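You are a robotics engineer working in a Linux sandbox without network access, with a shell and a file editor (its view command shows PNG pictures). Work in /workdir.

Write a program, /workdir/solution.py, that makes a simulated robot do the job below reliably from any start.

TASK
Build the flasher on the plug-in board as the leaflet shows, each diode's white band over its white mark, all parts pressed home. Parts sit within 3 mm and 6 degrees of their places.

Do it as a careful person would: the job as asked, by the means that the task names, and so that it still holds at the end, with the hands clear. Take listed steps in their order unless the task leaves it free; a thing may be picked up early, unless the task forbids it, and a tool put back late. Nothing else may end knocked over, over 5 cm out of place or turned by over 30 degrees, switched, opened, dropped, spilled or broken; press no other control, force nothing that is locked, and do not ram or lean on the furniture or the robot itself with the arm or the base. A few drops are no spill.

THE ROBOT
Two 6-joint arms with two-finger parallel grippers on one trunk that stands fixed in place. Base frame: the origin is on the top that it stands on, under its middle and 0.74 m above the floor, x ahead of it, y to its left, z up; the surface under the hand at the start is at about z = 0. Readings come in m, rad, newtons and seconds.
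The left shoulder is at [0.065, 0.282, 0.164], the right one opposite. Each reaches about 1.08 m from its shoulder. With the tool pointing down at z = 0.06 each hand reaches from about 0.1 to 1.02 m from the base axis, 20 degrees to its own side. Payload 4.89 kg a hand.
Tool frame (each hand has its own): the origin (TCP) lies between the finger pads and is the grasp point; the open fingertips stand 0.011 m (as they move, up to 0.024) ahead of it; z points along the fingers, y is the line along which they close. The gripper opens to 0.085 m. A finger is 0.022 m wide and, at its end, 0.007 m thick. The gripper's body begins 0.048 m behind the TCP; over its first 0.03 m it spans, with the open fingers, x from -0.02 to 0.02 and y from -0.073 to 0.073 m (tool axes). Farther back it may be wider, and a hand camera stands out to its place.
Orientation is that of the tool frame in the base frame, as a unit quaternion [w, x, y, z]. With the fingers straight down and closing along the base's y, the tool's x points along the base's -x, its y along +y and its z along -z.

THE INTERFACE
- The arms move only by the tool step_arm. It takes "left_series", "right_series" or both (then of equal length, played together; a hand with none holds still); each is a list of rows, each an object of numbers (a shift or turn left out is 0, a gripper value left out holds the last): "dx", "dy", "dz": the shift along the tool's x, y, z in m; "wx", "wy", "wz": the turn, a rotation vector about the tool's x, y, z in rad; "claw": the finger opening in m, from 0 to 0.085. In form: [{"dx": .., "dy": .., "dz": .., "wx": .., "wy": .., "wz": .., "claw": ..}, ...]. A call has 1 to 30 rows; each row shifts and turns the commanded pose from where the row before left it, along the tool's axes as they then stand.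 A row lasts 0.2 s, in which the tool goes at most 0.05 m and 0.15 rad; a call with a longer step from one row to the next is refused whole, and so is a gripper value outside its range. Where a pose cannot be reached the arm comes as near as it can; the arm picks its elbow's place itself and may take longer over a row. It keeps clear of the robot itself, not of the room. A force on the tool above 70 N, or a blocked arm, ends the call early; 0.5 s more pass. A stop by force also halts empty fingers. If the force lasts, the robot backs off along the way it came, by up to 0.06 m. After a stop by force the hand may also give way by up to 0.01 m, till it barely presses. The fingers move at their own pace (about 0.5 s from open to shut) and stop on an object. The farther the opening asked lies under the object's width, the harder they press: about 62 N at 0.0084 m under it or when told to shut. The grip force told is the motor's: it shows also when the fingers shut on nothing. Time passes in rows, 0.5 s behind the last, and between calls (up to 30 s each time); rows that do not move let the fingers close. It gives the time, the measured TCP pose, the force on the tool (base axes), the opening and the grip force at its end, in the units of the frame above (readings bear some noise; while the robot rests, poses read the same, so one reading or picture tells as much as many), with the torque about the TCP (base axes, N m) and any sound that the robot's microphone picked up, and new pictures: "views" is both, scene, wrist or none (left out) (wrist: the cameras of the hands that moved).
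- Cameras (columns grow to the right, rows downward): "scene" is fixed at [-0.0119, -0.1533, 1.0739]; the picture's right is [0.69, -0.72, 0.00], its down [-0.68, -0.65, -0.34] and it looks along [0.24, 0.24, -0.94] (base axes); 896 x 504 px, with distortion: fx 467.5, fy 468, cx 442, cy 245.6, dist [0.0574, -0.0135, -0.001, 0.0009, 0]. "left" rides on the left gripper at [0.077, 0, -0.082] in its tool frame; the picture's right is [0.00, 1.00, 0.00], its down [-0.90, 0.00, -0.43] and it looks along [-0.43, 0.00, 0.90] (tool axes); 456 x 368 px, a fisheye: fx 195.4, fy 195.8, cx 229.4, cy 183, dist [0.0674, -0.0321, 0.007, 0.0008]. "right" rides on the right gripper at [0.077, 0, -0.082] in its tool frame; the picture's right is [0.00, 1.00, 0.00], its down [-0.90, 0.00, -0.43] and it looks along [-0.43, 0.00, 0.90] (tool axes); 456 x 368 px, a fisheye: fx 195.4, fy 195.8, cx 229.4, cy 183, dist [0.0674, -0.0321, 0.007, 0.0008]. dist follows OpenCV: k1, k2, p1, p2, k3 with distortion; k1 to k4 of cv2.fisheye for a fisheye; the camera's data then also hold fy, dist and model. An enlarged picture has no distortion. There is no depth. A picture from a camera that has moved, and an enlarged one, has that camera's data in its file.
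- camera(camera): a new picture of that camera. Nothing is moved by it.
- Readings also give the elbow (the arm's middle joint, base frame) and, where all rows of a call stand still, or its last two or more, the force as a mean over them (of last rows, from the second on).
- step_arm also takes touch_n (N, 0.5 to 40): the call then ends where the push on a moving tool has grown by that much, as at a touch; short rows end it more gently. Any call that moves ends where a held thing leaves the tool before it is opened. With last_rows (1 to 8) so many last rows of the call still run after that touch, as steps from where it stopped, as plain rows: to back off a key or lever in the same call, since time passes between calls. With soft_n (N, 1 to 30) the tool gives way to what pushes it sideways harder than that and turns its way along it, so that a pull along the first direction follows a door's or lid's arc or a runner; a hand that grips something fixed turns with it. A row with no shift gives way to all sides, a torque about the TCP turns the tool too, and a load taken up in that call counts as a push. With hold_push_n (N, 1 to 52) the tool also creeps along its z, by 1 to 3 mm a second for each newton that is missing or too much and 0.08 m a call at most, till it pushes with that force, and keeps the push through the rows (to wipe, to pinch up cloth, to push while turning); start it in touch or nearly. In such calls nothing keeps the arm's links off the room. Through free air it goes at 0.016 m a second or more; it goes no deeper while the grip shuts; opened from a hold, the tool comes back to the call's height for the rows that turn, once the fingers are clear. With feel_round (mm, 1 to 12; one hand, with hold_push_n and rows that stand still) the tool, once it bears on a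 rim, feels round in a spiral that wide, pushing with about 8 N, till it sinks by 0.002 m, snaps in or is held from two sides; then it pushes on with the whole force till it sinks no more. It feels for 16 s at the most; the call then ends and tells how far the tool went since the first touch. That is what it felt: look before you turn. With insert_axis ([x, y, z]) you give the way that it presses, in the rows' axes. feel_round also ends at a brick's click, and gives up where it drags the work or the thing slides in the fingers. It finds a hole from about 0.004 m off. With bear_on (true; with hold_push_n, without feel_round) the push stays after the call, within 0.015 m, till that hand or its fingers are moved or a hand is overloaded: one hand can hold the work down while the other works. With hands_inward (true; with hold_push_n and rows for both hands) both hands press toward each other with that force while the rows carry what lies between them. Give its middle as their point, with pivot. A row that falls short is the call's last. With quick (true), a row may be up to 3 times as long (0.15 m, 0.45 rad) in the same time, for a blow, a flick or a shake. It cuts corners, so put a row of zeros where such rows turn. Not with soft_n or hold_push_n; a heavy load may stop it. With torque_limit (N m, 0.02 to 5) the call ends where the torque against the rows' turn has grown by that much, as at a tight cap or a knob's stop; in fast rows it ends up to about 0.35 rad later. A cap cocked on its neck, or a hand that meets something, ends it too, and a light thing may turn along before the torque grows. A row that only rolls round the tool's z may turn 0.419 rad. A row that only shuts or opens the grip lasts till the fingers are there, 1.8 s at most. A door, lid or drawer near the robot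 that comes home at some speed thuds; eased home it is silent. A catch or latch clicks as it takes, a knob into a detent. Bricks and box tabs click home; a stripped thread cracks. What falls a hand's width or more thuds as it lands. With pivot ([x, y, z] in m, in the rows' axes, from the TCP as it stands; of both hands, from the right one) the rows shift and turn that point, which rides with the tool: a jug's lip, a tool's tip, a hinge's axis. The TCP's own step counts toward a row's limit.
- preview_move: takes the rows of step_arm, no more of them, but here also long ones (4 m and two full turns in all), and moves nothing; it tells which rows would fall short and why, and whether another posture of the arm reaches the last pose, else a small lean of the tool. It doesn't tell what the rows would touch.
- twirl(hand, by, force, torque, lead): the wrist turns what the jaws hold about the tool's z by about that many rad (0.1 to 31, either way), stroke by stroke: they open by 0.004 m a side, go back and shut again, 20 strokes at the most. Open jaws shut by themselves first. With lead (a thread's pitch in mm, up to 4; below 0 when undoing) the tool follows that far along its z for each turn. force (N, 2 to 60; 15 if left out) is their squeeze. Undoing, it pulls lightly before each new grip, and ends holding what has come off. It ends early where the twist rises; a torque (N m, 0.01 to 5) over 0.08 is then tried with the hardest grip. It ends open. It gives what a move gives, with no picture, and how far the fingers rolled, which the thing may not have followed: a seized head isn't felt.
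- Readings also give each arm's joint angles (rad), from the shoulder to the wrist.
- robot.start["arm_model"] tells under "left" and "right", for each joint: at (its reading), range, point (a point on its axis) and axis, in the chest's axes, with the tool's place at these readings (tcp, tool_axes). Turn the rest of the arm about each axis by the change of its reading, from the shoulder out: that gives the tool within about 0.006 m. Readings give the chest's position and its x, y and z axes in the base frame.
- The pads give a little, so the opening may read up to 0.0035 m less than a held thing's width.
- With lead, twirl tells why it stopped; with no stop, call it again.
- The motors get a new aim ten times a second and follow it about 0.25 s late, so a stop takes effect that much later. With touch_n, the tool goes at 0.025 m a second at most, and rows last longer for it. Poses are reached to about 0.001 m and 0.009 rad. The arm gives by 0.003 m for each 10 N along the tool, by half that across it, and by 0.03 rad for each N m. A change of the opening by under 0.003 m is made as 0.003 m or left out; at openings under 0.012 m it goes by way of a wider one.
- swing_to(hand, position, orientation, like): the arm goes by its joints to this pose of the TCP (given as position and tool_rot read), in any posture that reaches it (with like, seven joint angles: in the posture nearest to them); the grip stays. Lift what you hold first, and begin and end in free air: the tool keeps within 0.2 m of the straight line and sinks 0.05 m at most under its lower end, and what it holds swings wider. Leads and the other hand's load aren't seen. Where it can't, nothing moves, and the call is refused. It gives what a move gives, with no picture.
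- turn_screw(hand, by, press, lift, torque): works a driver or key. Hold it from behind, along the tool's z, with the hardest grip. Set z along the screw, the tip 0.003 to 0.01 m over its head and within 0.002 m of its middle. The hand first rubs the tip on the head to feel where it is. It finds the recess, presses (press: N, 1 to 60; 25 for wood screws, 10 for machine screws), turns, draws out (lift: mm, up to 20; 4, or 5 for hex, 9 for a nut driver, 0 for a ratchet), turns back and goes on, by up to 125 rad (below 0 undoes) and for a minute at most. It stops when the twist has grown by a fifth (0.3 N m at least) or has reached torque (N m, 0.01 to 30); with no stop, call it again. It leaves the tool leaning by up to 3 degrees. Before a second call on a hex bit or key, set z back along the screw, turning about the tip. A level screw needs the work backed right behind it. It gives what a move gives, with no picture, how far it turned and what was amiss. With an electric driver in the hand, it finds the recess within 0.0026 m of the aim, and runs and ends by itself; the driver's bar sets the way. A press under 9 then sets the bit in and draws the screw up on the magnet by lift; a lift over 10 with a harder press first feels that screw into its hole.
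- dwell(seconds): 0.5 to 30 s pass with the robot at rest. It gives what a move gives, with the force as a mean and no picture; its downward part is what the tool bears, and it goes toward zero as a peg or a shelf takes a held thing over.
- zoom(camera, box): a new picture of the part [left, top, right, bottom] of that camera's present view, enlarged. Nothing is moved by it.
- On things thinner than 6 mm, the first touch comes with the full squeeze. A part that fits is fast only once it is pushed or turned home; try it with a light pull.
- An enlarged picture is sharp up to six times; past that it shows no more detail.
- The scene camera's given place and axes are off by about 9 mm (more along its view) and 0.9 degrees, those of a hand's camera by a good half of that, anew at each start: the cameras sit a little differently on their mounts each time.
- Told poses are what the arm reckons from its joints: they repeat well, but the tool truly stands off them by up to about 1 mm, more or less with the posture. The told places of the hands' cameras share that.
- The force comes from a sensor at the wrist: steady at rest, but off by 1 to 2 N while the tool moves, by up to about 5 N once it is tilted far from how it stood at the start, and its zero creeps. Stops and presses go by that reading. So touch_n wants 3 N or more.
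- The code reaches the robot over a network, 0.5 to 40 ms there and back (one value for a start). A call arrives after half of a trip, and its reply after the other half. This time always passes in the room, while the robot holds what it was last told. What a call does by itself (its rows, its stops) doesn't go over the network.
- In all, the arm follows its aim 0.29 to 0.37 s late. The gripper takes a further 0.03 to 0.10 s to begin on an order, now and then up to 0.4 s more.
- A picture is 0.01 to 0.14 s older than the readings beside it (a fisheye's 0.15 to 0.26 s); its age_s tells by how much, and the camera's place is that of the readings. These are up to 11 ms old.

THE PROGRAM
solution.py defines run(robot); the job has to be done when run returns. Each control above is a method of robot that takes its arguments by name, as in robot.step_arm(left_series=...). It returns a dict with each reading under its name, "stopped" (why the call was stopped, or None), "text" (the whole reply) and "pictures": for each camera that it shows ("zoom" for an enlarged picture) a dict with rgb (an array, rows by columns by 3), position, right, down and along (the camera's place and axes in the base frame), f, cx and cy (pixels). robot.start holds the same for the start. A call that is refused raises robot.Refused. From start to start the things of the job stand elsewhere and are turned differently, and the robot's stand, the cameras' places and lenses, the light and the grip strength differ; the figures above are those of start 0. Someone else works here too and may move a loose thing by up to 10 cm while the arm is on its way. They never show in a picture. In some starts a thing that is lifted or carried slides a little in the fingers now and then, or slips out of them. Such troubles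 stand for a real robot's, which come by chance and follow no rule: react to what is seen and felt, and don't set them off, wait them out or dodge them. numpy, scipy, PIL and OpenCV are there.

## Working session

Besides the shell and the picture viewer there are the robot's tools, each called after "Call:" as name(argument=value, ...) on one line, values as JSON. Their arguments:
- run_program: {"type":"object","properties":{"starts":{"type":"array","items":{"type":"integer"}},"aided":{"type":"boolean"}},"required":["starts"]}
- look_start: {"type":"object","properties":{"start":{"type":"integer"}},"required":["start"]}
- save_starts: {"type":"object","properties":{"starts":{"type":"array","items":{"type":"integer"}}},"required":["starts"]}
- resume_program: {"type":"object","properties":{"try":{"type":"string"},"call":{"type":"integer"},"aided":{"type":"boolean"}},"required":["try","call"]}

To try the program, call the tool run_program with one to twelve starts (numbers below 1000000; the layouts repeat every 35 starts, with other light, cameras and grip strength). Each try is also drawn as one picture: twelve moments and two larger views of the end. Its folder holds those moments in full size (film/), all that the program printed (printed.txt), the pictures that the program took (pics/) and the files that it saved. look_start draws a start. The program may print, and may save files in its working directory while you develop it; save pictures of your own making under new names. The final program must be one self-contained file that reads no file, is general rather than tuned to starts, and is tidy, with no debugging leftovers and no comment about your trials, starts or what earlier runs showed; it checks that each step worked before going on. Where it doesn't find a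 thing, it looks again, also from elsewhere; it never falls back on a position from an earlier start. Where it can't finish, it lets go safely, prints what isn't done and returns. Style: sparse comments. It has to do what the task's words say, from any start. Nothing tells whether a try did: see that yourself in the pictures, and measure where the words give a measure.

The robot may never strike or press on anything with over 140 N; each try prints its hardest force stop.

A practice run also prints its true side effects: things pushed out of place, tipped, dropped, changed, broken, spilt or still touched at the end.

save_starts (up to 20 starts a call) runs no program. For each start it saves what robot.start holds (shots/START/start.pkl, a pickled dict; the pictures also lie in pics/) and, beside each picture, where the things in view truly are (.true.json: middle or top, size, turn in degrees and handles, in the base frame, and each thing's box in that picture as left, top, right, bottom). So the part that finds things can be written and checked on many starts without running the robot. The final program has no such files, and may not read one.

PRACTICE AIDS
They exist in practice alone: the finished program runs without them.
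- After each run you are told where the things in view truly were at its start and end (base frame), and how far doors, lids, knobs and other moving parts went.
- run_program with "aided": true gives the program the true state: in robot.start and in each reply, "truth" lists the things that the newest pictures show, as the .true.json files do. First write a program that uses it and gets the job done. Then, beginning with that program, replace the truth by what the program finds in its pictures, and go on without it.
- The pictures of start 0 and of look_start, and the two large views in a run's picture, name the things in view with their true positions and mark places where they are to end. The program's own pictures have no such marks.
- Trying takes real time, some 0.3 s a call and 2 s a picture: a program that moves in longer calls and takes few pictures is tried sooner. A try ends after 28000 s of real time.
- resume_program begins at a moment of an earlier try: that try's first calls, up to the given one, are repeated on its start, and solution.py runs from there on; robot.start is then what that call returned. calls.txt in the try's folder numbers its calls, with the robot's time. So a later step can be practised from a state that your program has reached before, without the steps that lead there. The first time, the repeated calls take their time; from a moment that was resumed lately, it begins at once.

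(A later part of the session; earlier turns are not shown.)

View /workdir/v/m0.png

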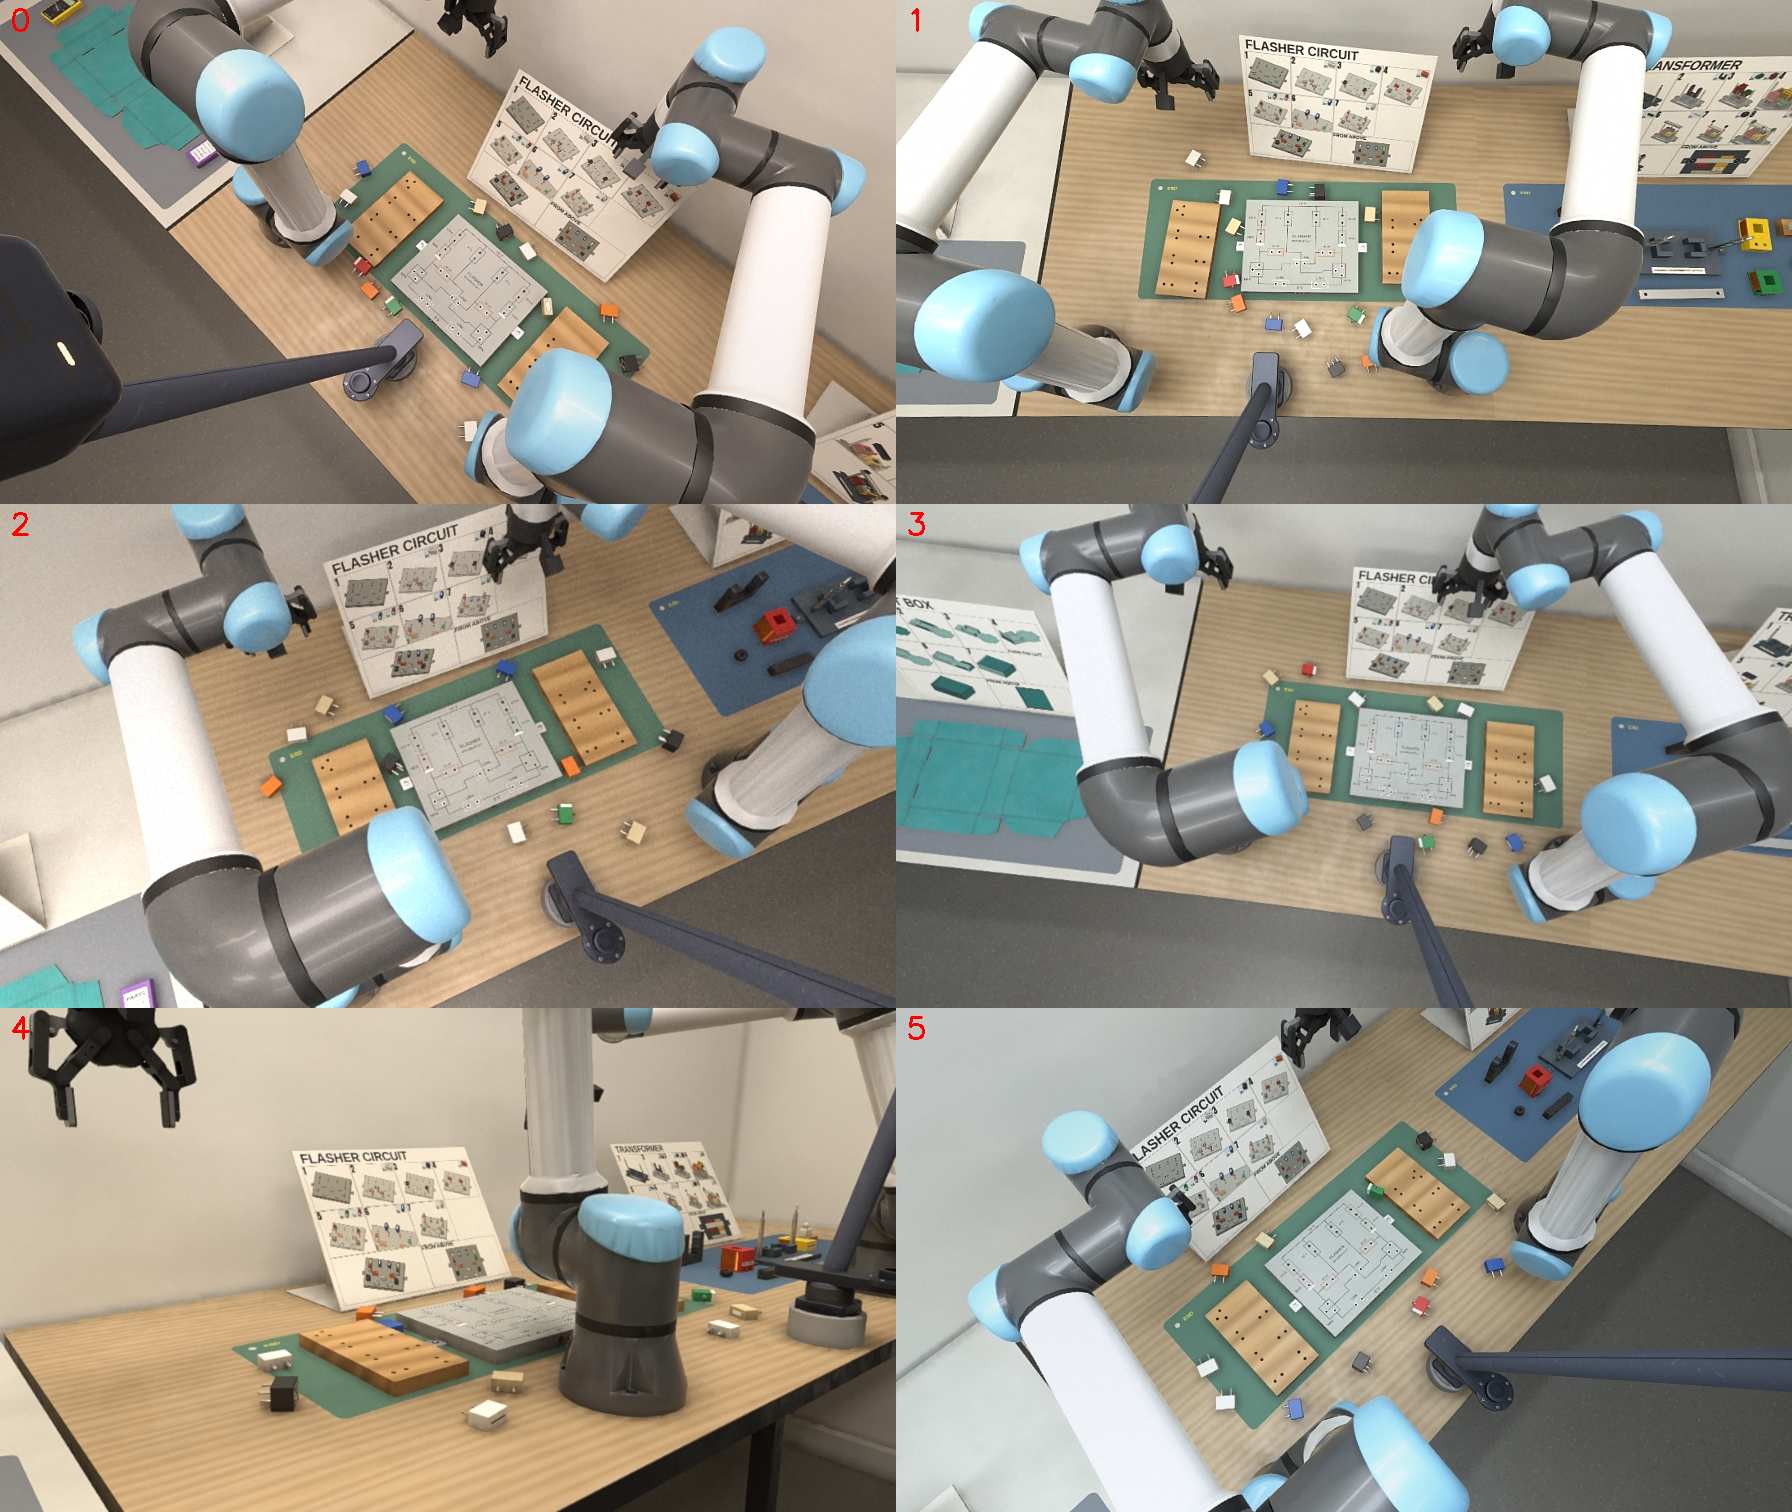

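View /workdir/v/m1.png

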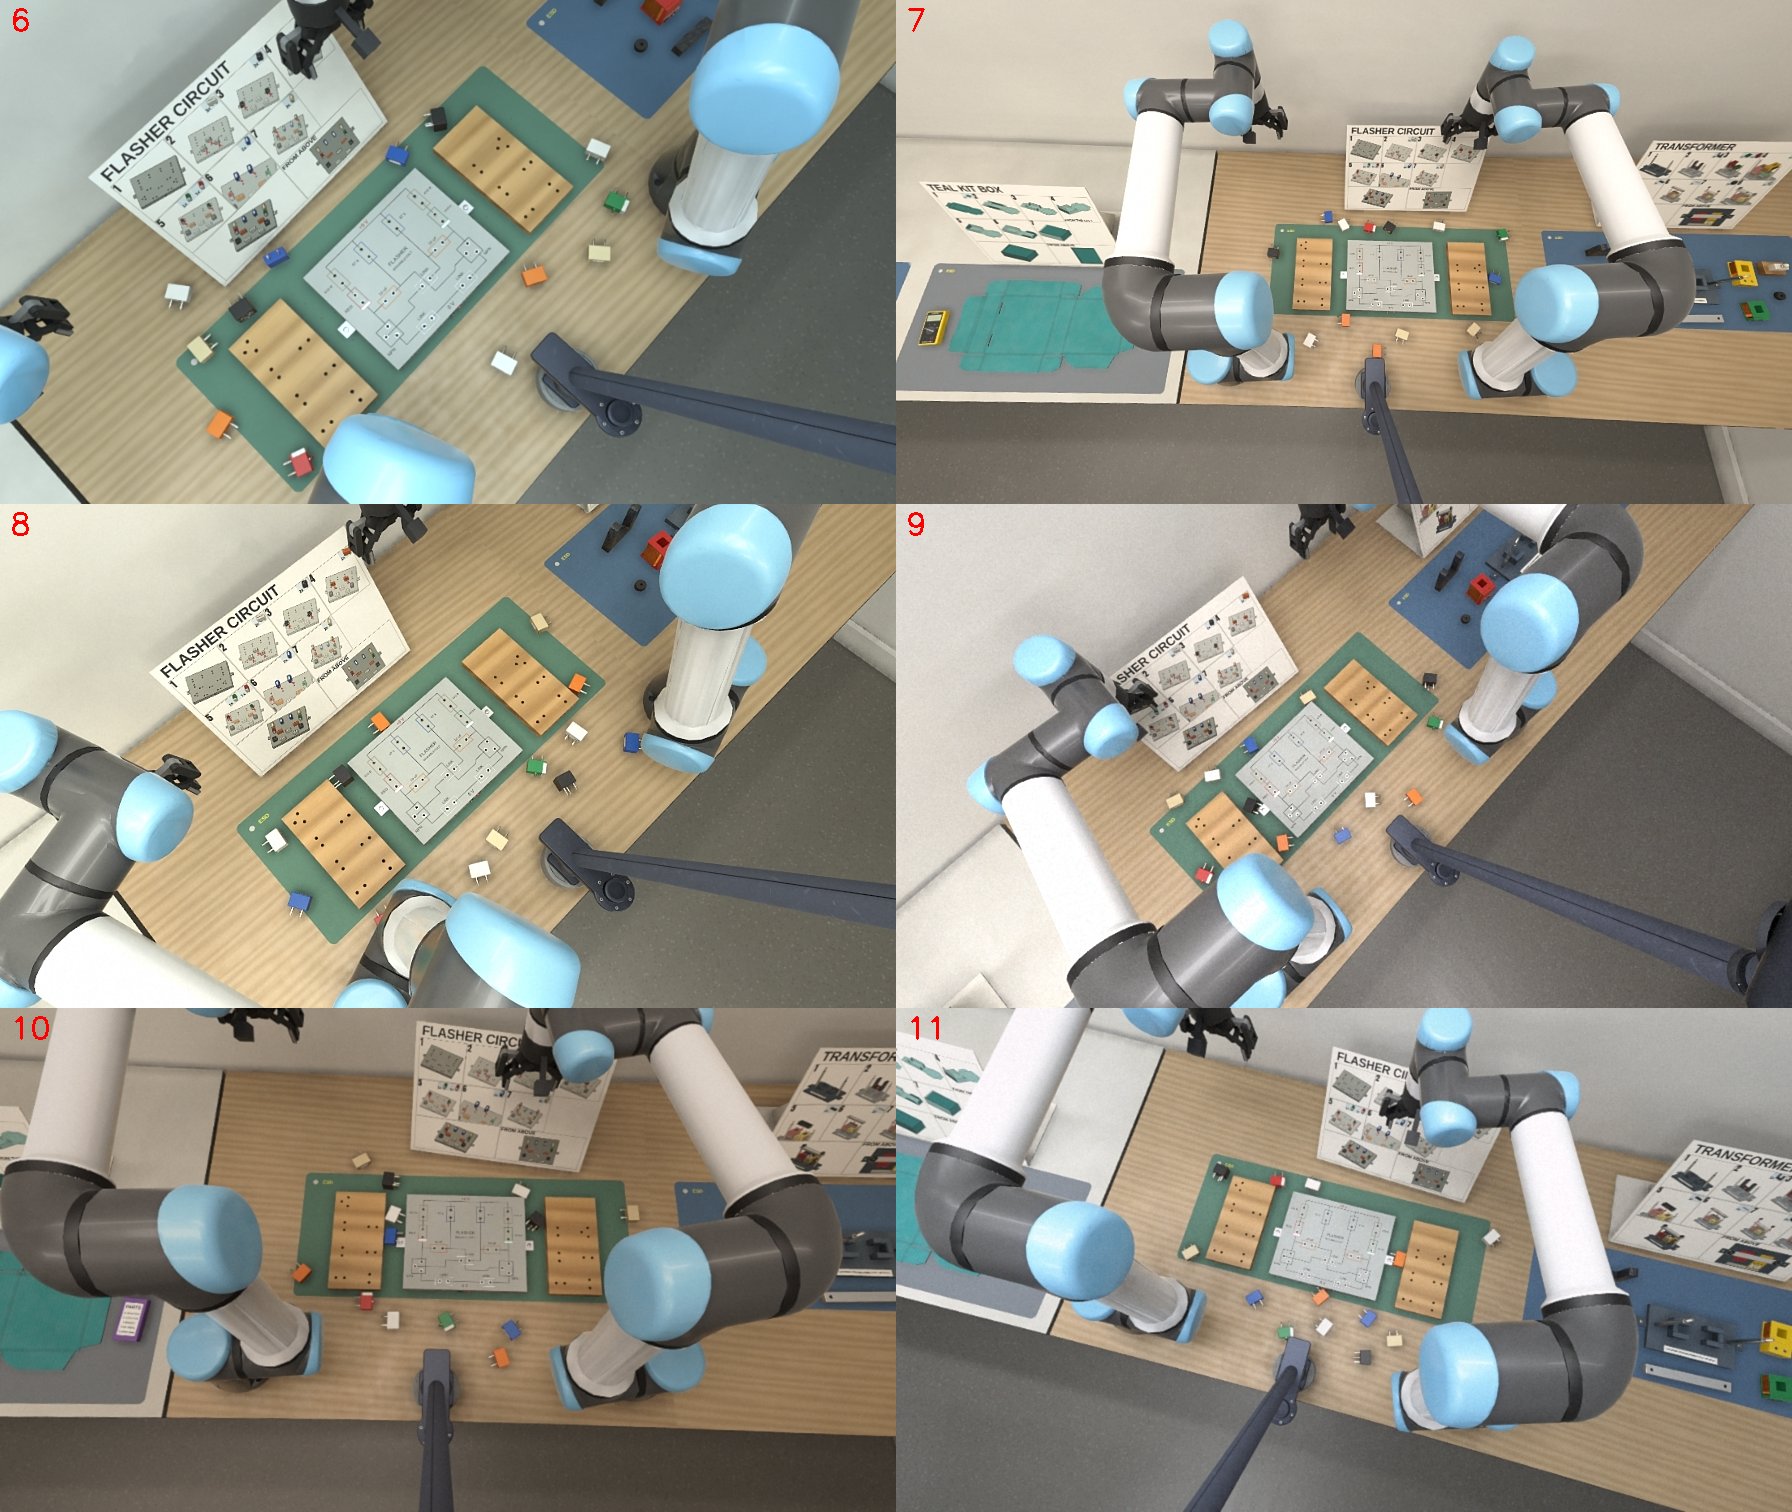

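View /workdir/v/m2.png

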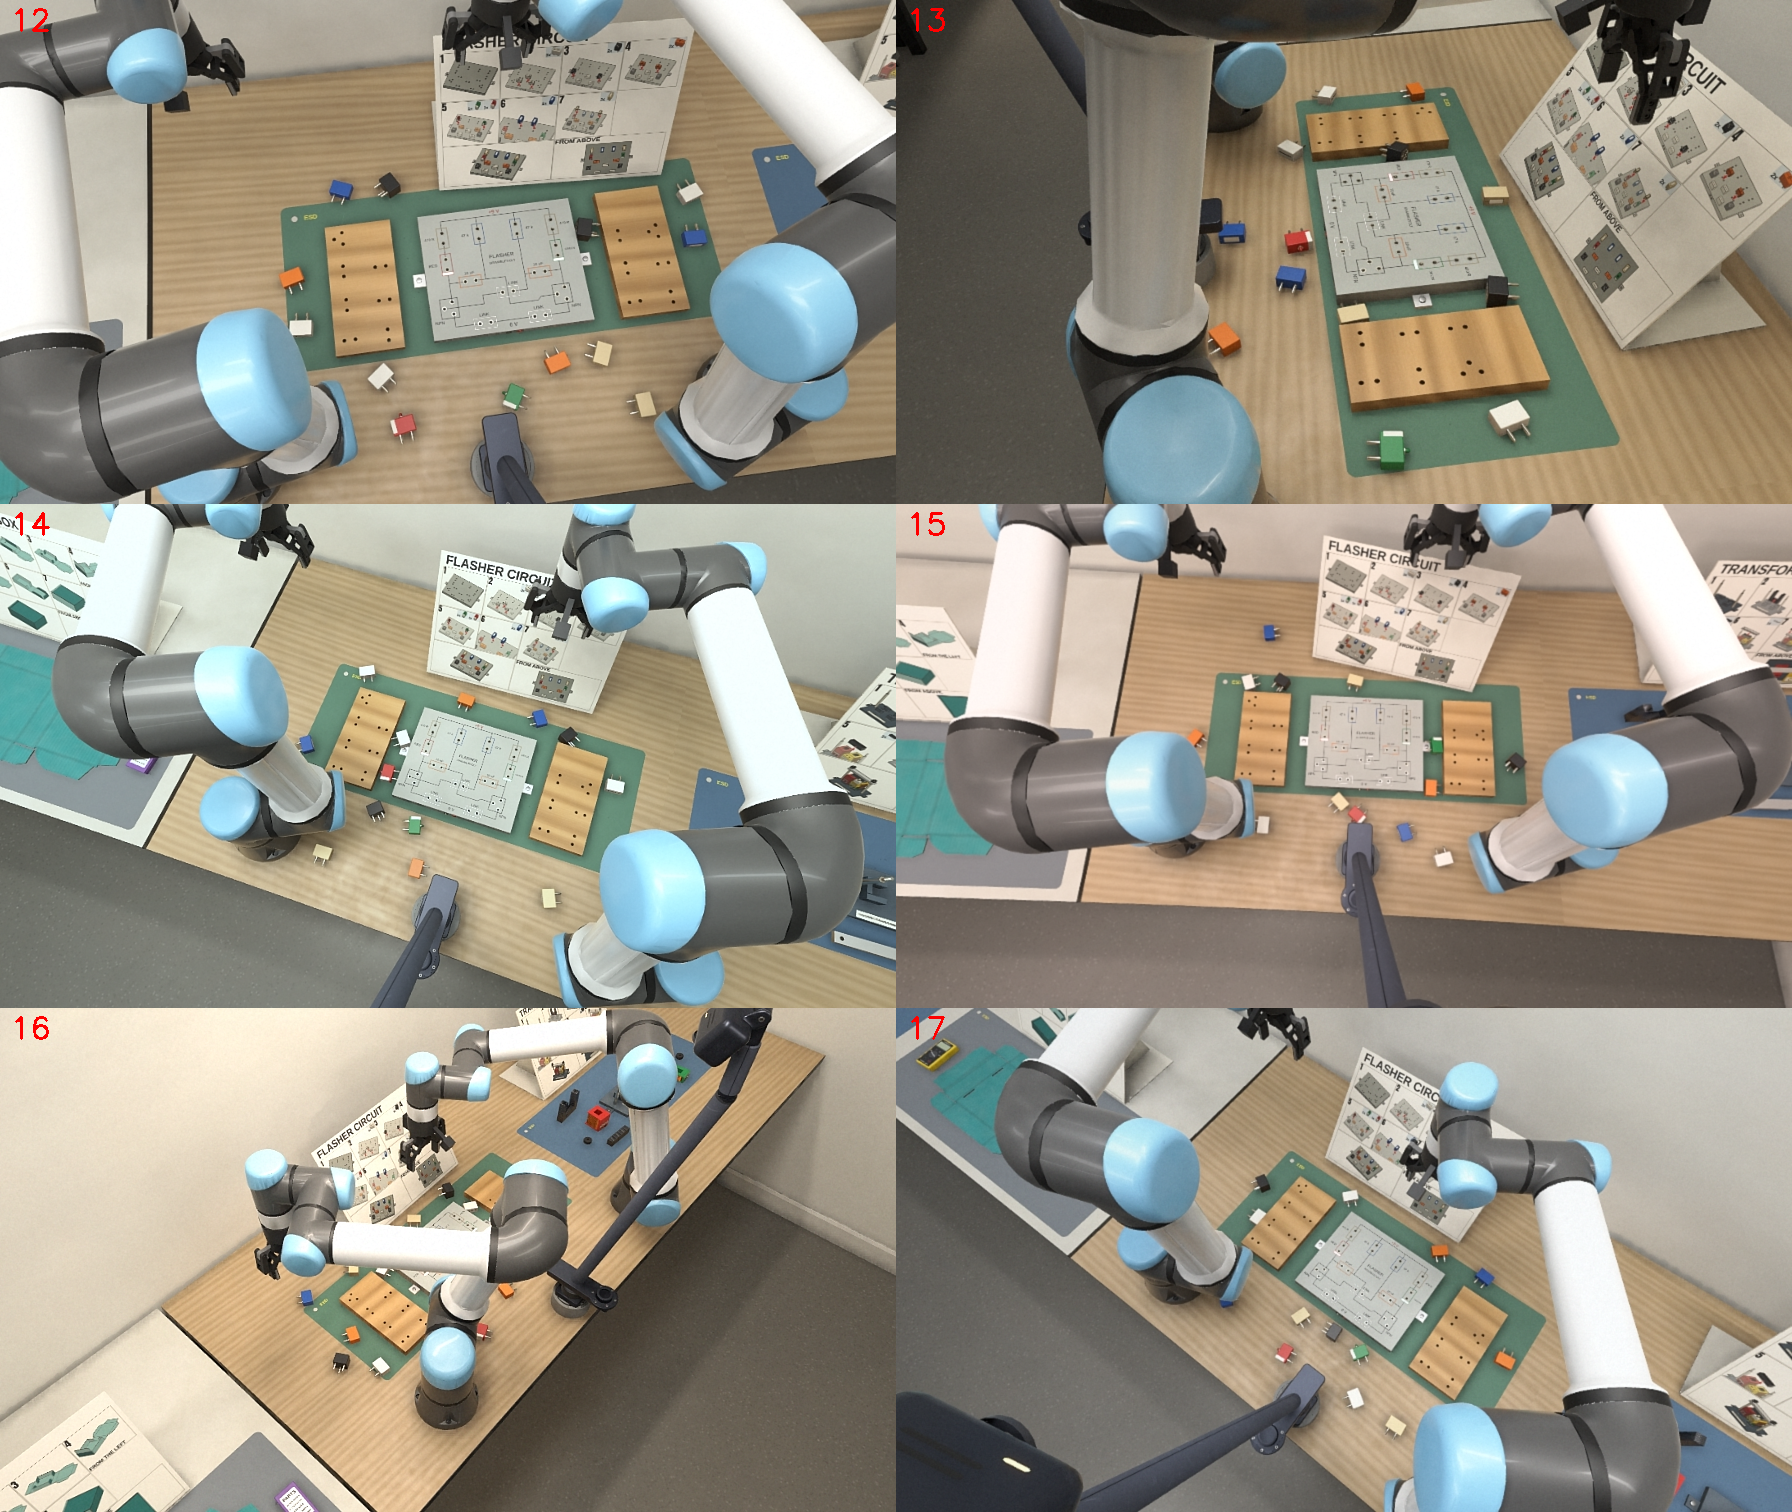

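View /workdir/v/m3.png

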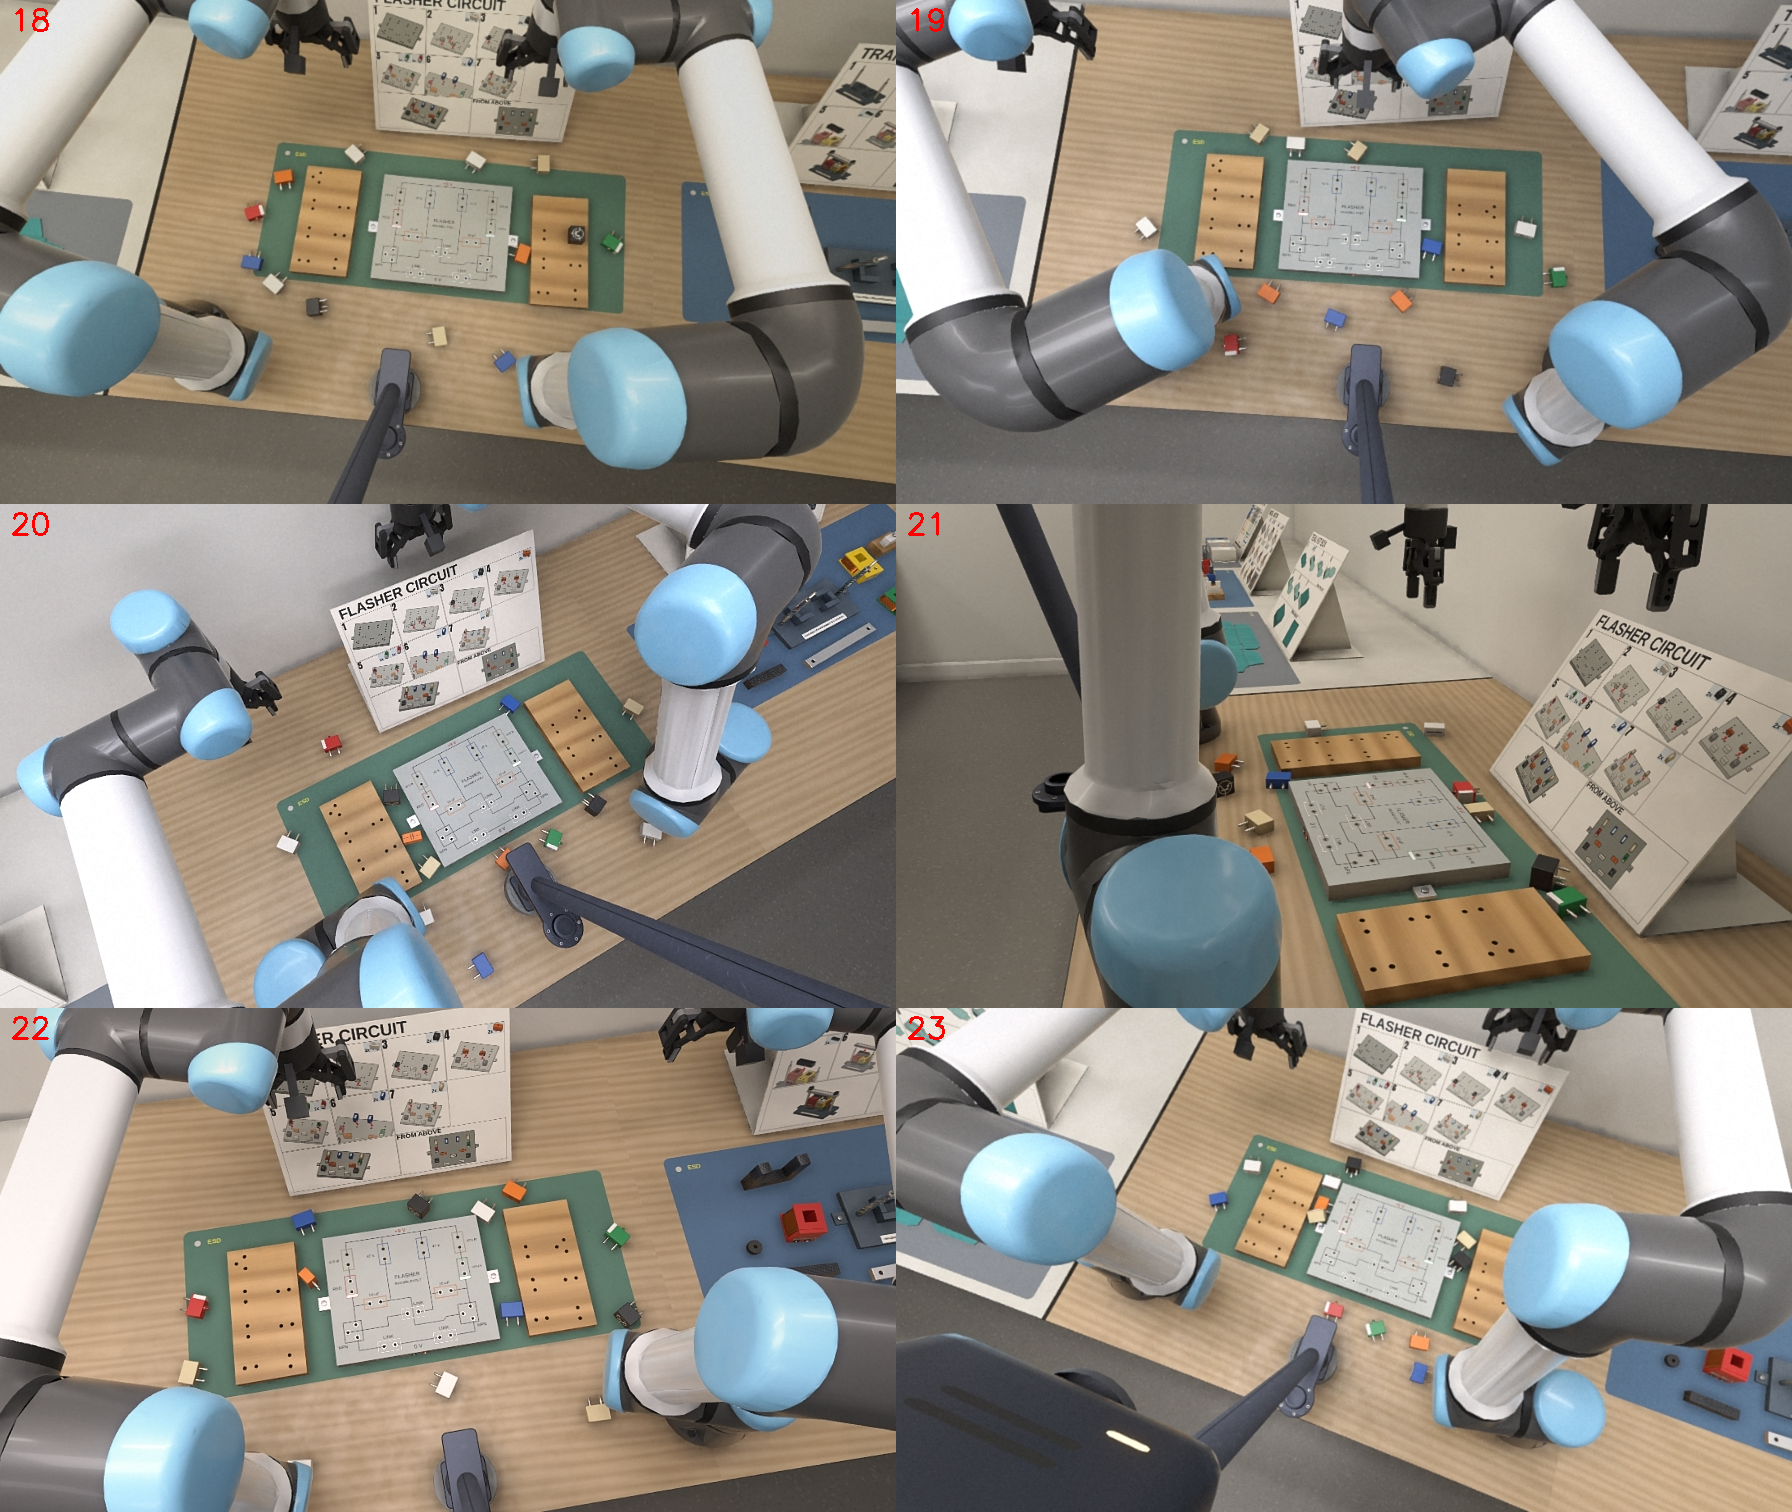

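View /workdir/v/m4.png

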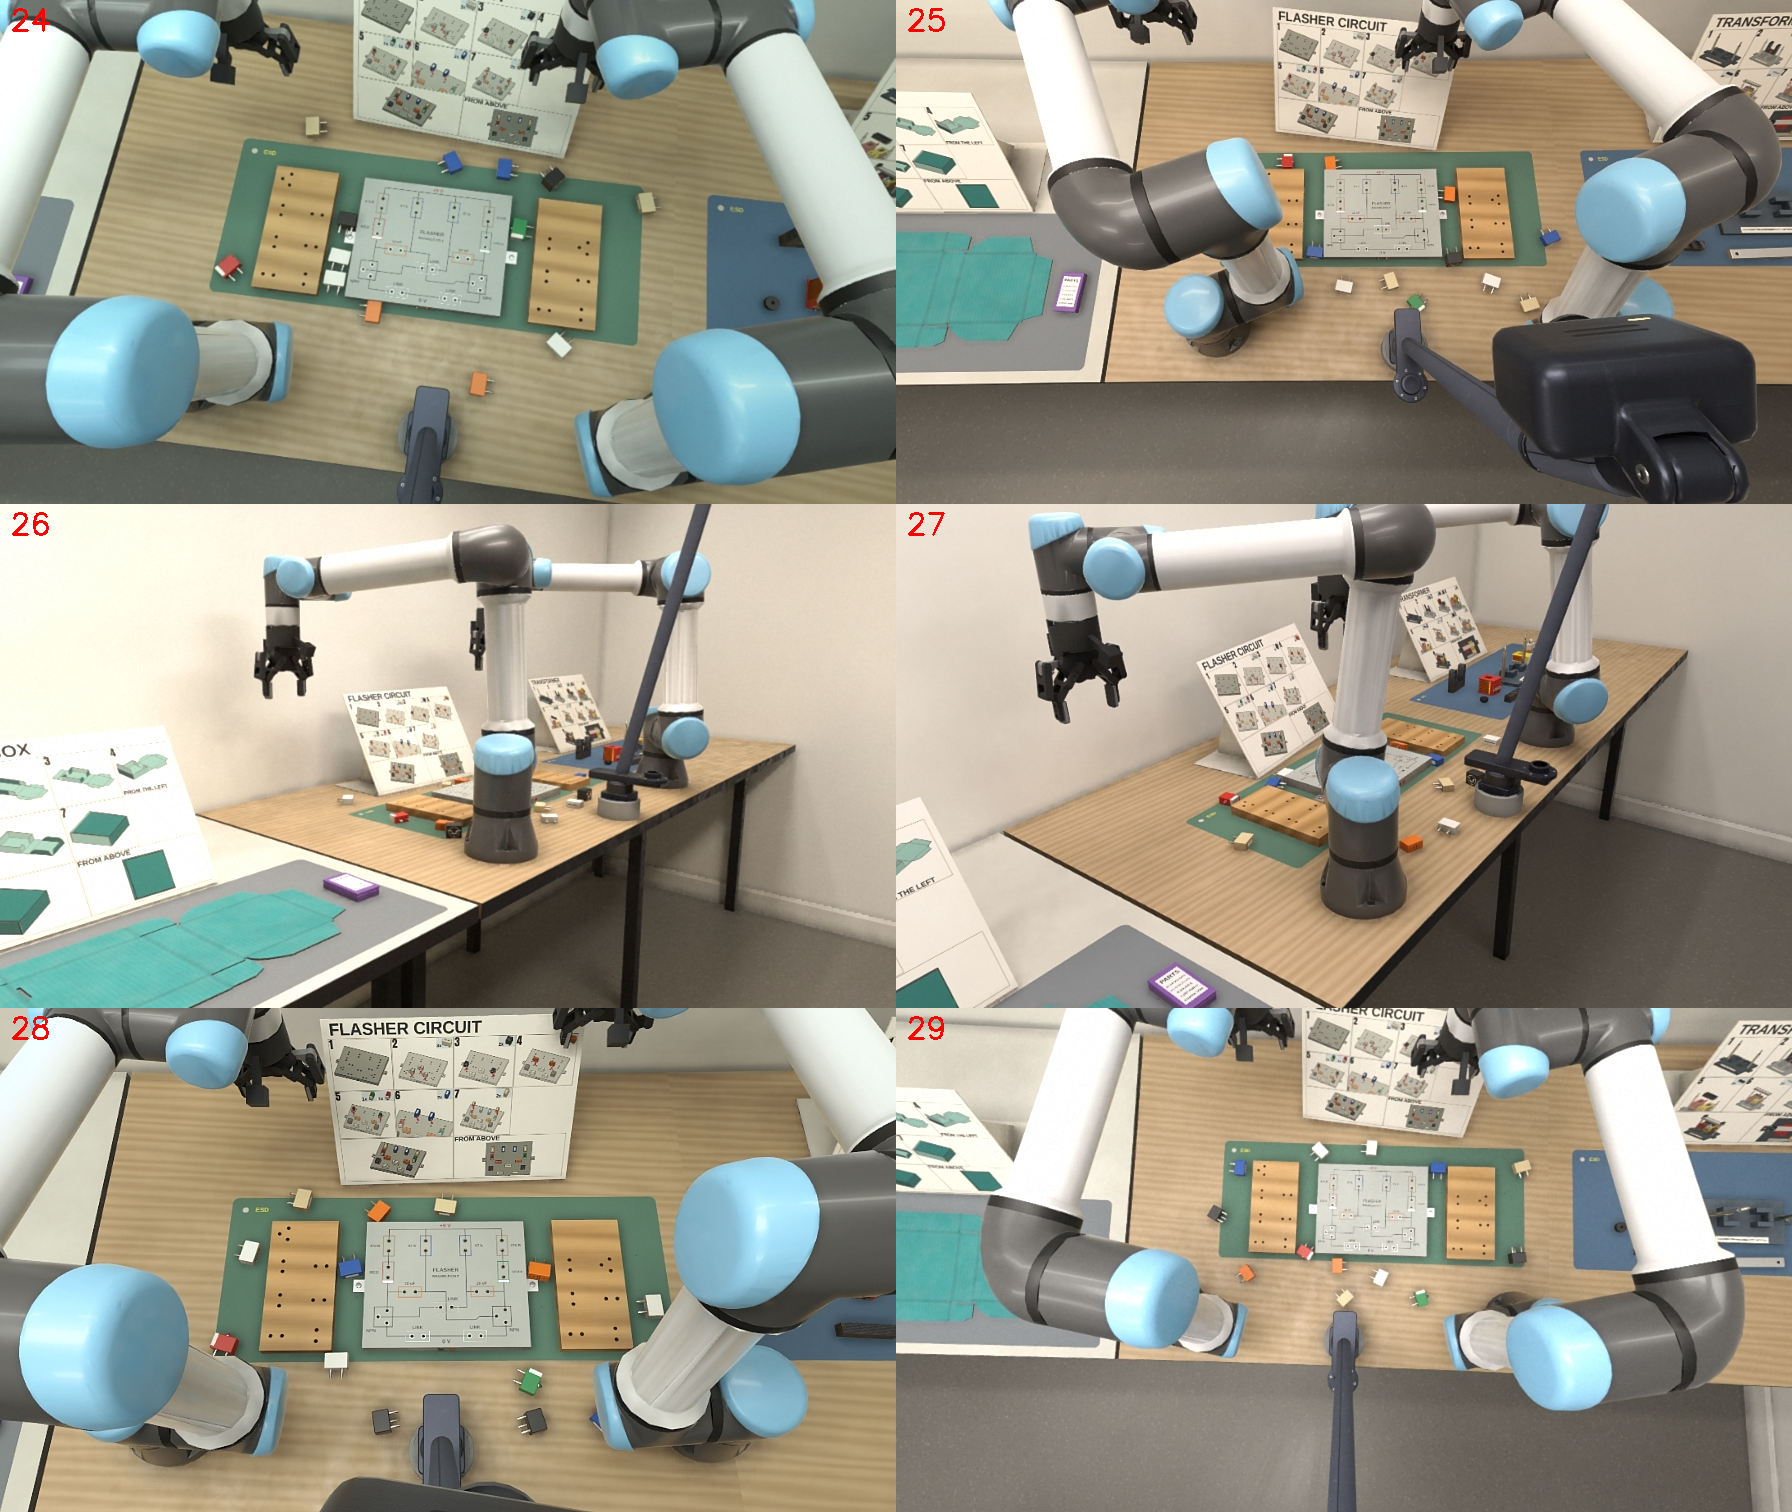

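View /workdir/v/m5.png

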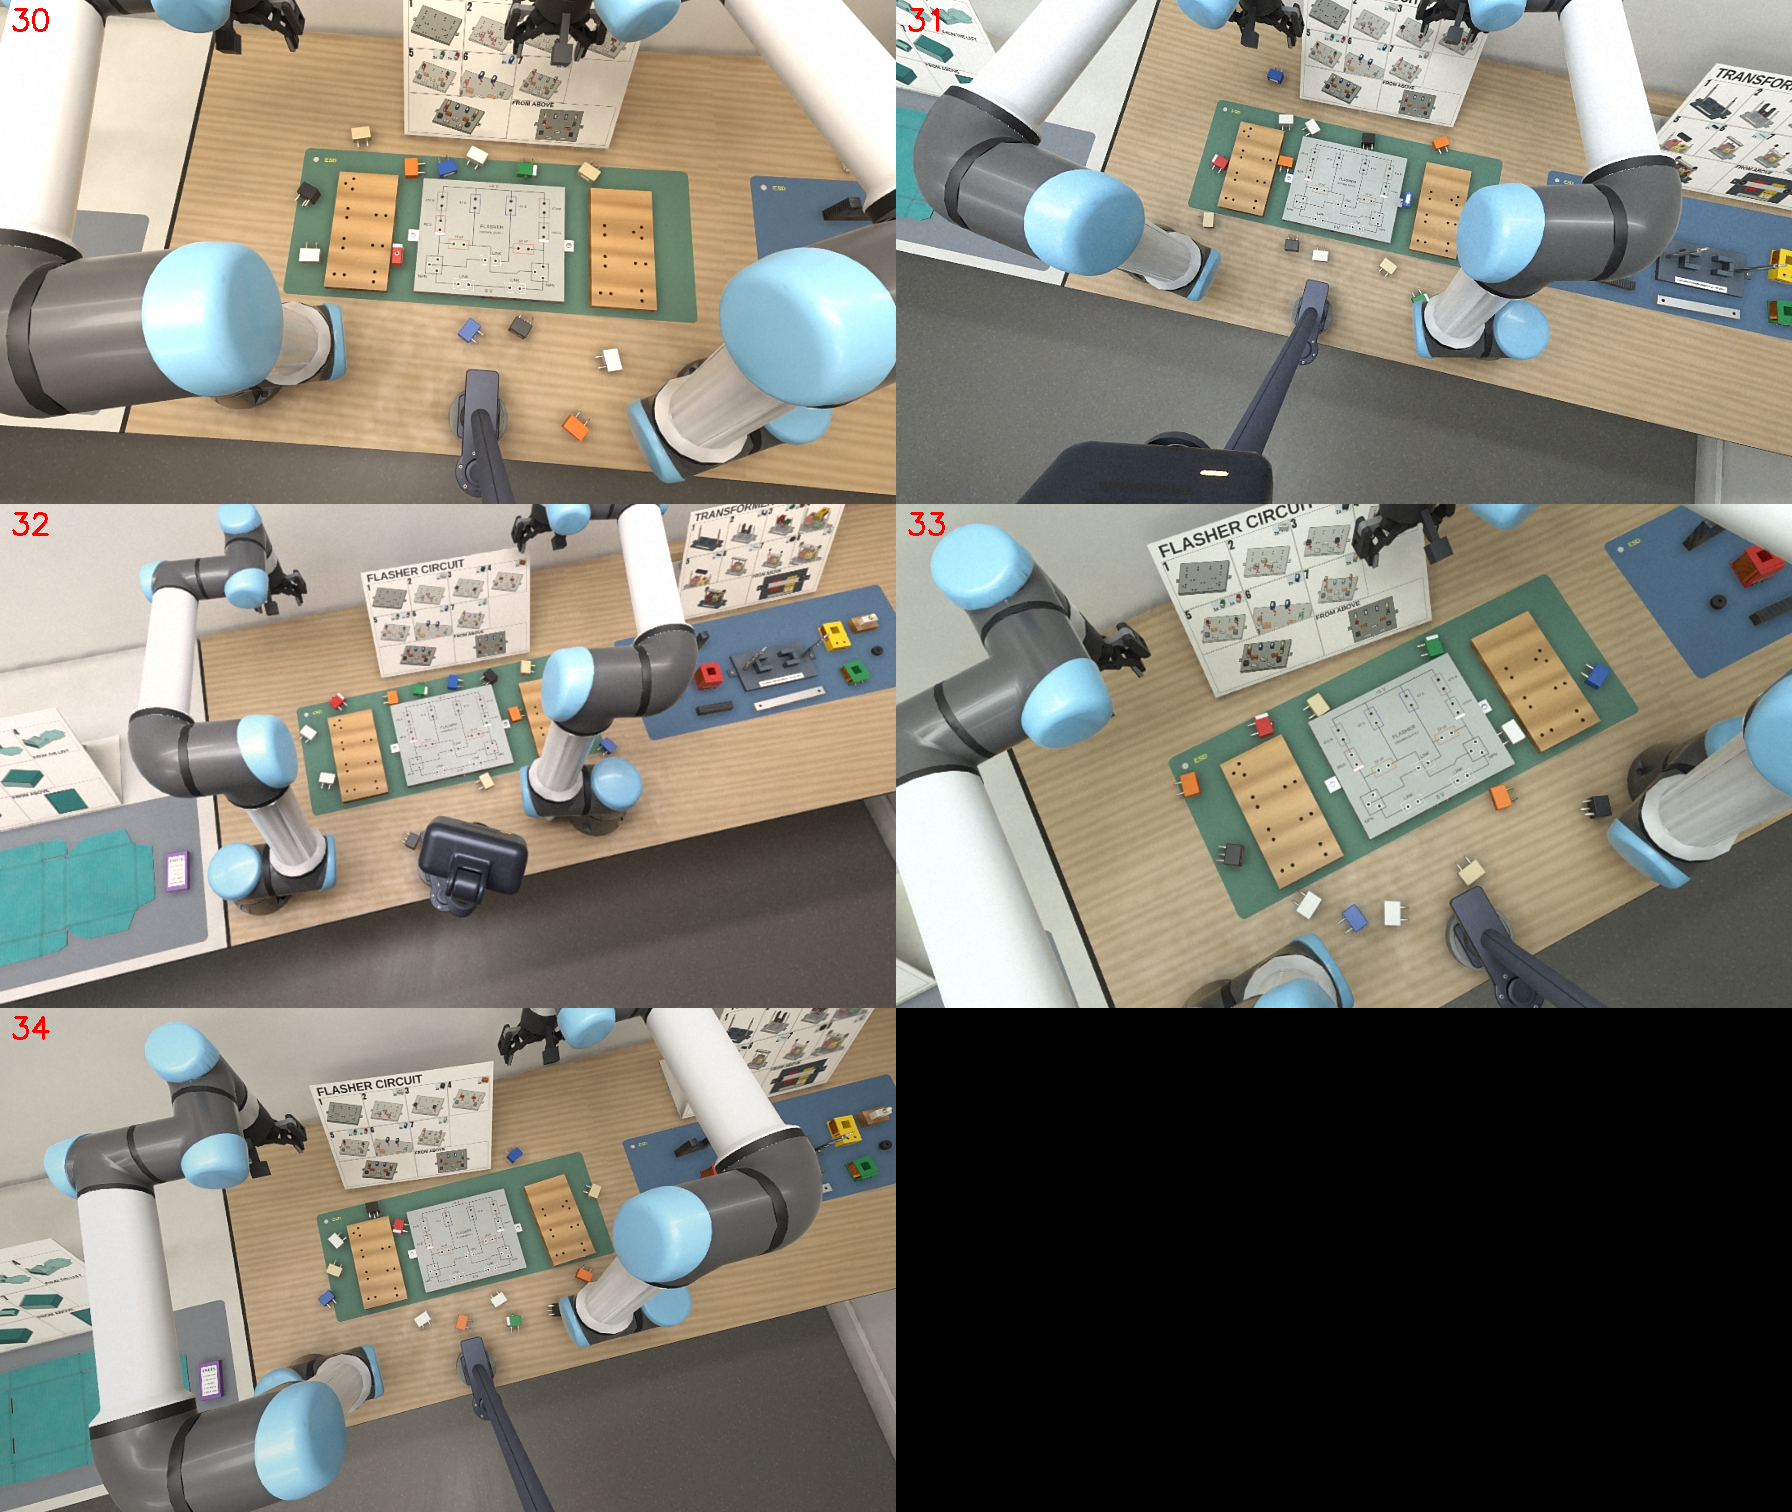

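```bash
cd /workdir; cat > solution.py <<'E'
import numpy as np, pickle
from scipy.spatial.transform import Rotation as Rot
def run(robot):
    print(robot.start.get('truth'))
    out={}
    for n,b in dict(leaf=[320,5,590,185],board=[350,205,545,345],fa=[470,130,540,175],l1=[320,45,450,130],l2=[450,40,580,125],l3=[335,120,435,180],hl=[250,200,345,350],hr=[545,200,645,350],p1=[510,355,550,395],p2=[365,395,405,435],p3=[205,320,245,355],p4=[510,395,555,435],p5=[430,185,470,215],p6=[365,190,395,220]).items():
        r=robot.zoom(camera='scene',box=b)
        p=r['pictures']['zoom']
        print(n,p['rgb'].shape,{k:v for k,v in p.items() if k!='rgb'})
    print(r['text'])
    r=robot.preview_move(left_series=[dict(dx=0.3,dz=0.1)])
    print(r)
E
```

```text
(no output)
```

Call:
run_program(starts=[28], aided=true)

```text
start 28: the program ran to its end; ended at 0 s after 15 calls; force stops 0; side effects: none; picture: runs/004_start28/film.png
truly, at the start (base frame, m): white link plug middle [0.138, 0.172, 0.009], turned 91.0 degrees; beige resistor middle [0.446, 0.257, 0.009], turned 79.0 degrees; red diode middle [0.17, 0.361, 0.009], turned -16.0 degrees; orange capacitor middle [0.423, 0.116, 0.009], turned -36.0 degrees; blue resistor middle [0.317, 0.158, 0.009], turned -64.0 degrees; white link plug middle [0.343, 0.342, 0.009], turned -13.0 degrees; black transistor middle [0.048, 0.086, 0.015], turned -81.0 degrees; orange capacitor middle [0.309, -0.175, 0.01], turned -100.0 degrees; blue resistor middle [0.051, -0.266, 0.009], turned -48.0 degrees; green diode middle [0.113, -0.141, 0.009], turned 65.0 degrees; white link plug middle [0.238, -0.358, 0.009], turned 2.0 degrees; beige resistor middle [0.437, -0.012, 0.009], turned -9.0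 degrees; black transistor middle [0.044, -0.143, 0.015], turned 105.0 degrees; flasher leaflet middle [0.581, -0.024, 0.133], turned -88.0 degrees; parts holder middle [0.28, 0.24, 0.01], turned -90.0 degrees; parts holder middle [0.28, -0.26, 0.01], turned -90.0 degrees
truly, at the end (base frame, m): white link plug middle [0.138, 0.172, 0.009], turned 91.0 degrees; beige resistor middle [0.446, 0.257, 0.009], turned 79.0 degrees; red diode middle [0.17, 0.361, 0.009], turned -16.0 degrees; orange capacitor middle [0.423, 0.116, 0.009], turned -36.0 degrees; blue resistor middle [0.317, 0.158, 0.009], turned -64.0 degrees; white link plug middle [0.343, 0.342, 0.009], turned -13.0 degrees; black transistor middle [0.048, 0.086, 0.015], turned -81.0 degrees; orange capacitor middle [0.309, -0.175, 0.01], turned -100.0 degrees; blue resistor middle [0.051, -0.266, 0.009], turned -48.0 degrees; green diode middle [0.113, -0.141, 0.009], turned 65.0 degrees; white link plug middle [0.238, -0.358, 0.009], turned 2.0 degrees; beige resistor middle [0.437, -0.012, 0.009], turned -9.0 degrees; black transistor middle [0.044, -0.143, 0.015], turned 105.0 degrees; flasher leaflet middle [0.581, -0.024, 0.133], turned -88.0 degrees; parts holder middle [0.28, 0.24, 0.01], turned -90.0 degrees; parts holder middle [0.28, -0.26, 0.01], turned -90.0 degrees
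': 887.6, 'age_s': 0.125}
15.66 times; it has an f, cx and cy of its own
{'stopped': None, 'text': 'every row is in reach', 'every row is in reach': '', 'truth': [{'name': 'white link plug', 'centre': [0.138, 0.172, 0.009], 'size': [0.038, 0.018, 0.041], 'yaw': 91.0, 'tilt': 90, 'foot_top_z': [0.0, 0.018]}, {'name': 'beige resistor', 'centre': [0.446, 0.257, 0.009], 'size': [0.018, 0.038, 0.041], 'yaw': 79.0, 'tilt': 90, 'foot_top_z': [0.0, 0.018]}, {'name': 'red diode', 'centre': [0.17, 0.361, 0.009], 'size': [0.018, 0.038, 0.042], 'yaw': -16.0, 'tilt': 90, 'foot_top_z': [0.0, 0.018]}, {'name': 'orange capacitor', 'centre': [0.423, 0.116, 0.009], 'size': [0.038, 0.018, 0.041], 'yaw': -36.0, 'tilt': 90, 'foot_top_z': [0.0, 0.018]}, {'name': 'blue resistor', 'centre': [0.317, 0.158, 0.009], 'size': [0.018, 0.038, 0.041], 'yaw': -64.0, 'tilt': 90, 'foot_top_z': [0.0, 0.018]}, {'name': 'white link plug', 'centre': [0.343, 0.342, 0.009], 'size': [0.038, 0.018, 0.041], 'yaw': -13.0, 'tilt': 90, 'foot_top_z': [0.0, 0.018]}, {'name': 'black transistor', 'centre': [0.048, 0.086, 0.015], 'size': [0.03, 0.034, 0.041], 'yaw': -81.0, 'tilt': 90, 'foot_top_z': [0.0, 0.03]}, {'name': 'orange capacitor', 'centre': [0.309, -0.175, 0.01], 'size': [0.038, 0.018, 0.041], 'yaw': -100.0, 'tilt': 76, 'foot_top_z': [-0.003, 0.024]}, {'name': 'blue resistor', 'centre': [0.051, -0.266, 0.009], 'size': [0.018, 0.038, 0.041], 'yaw': -48.0, 'tilt': 90, 'foot_top_z': [0.0, 0.018]}, {'name': 'green diode', 'centre': [0.113, -0.141, 0.009], 'size': [0.018, 0.038, 0.042], 'yaw': 65.0, 'tilt': 90, 'foot_top_z': [0.0, 0.018]}, {'name': 'white link plug', 'centre': [0.238, -0.358, 0.009], 'size': [0.038, 0.018, 0.041], 'yaw': 2.0, 'tilt': 90, 'foot_top_z': [0.0, 0.018]}, {'name': 'beige resistor', 'centre':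 [0.437, -0.012, 0.009], 'size': [0.018, 0.038, 0.041], 'yaw': -9.0, 'tilt': 90, 'foot_top_z': [0.0, 0.018]}, {'name': 'black transistor', 'centre': [0.044, -0.143, 0.015], 'size': [0.03, 0.034, 0.041], 'yaw': 105.0, 'tilt': 90, 'foot_top_z': [0.0, 0.03]}, {'name': 'flasher leaflet', 'centre': [0.581, -0.024, 0.133], 'size': [0.42, 0.193, 0.265], 'yaw': -88.0, 'tilt': 0, 'foot_top_z': [0.0, 0.265]}, {'name': 'parts holder', 'centre': [0.28, 0.24, 0.01], 'size': [0.118, 0.236, 0.02], 'yaw': -90.0, 'tilt': 0, 'foot_top_z': [0.0, 0.02]}, {'name': 'parts holder', 'centre': [0.28, -0.26, 0.01], 'size': [0.118, 0.236, 0.02], 'yaw': -90.0, 'tilt': 0, 'foot_top_z': [0.0, 0.02]}], 'pictures': {}}
```

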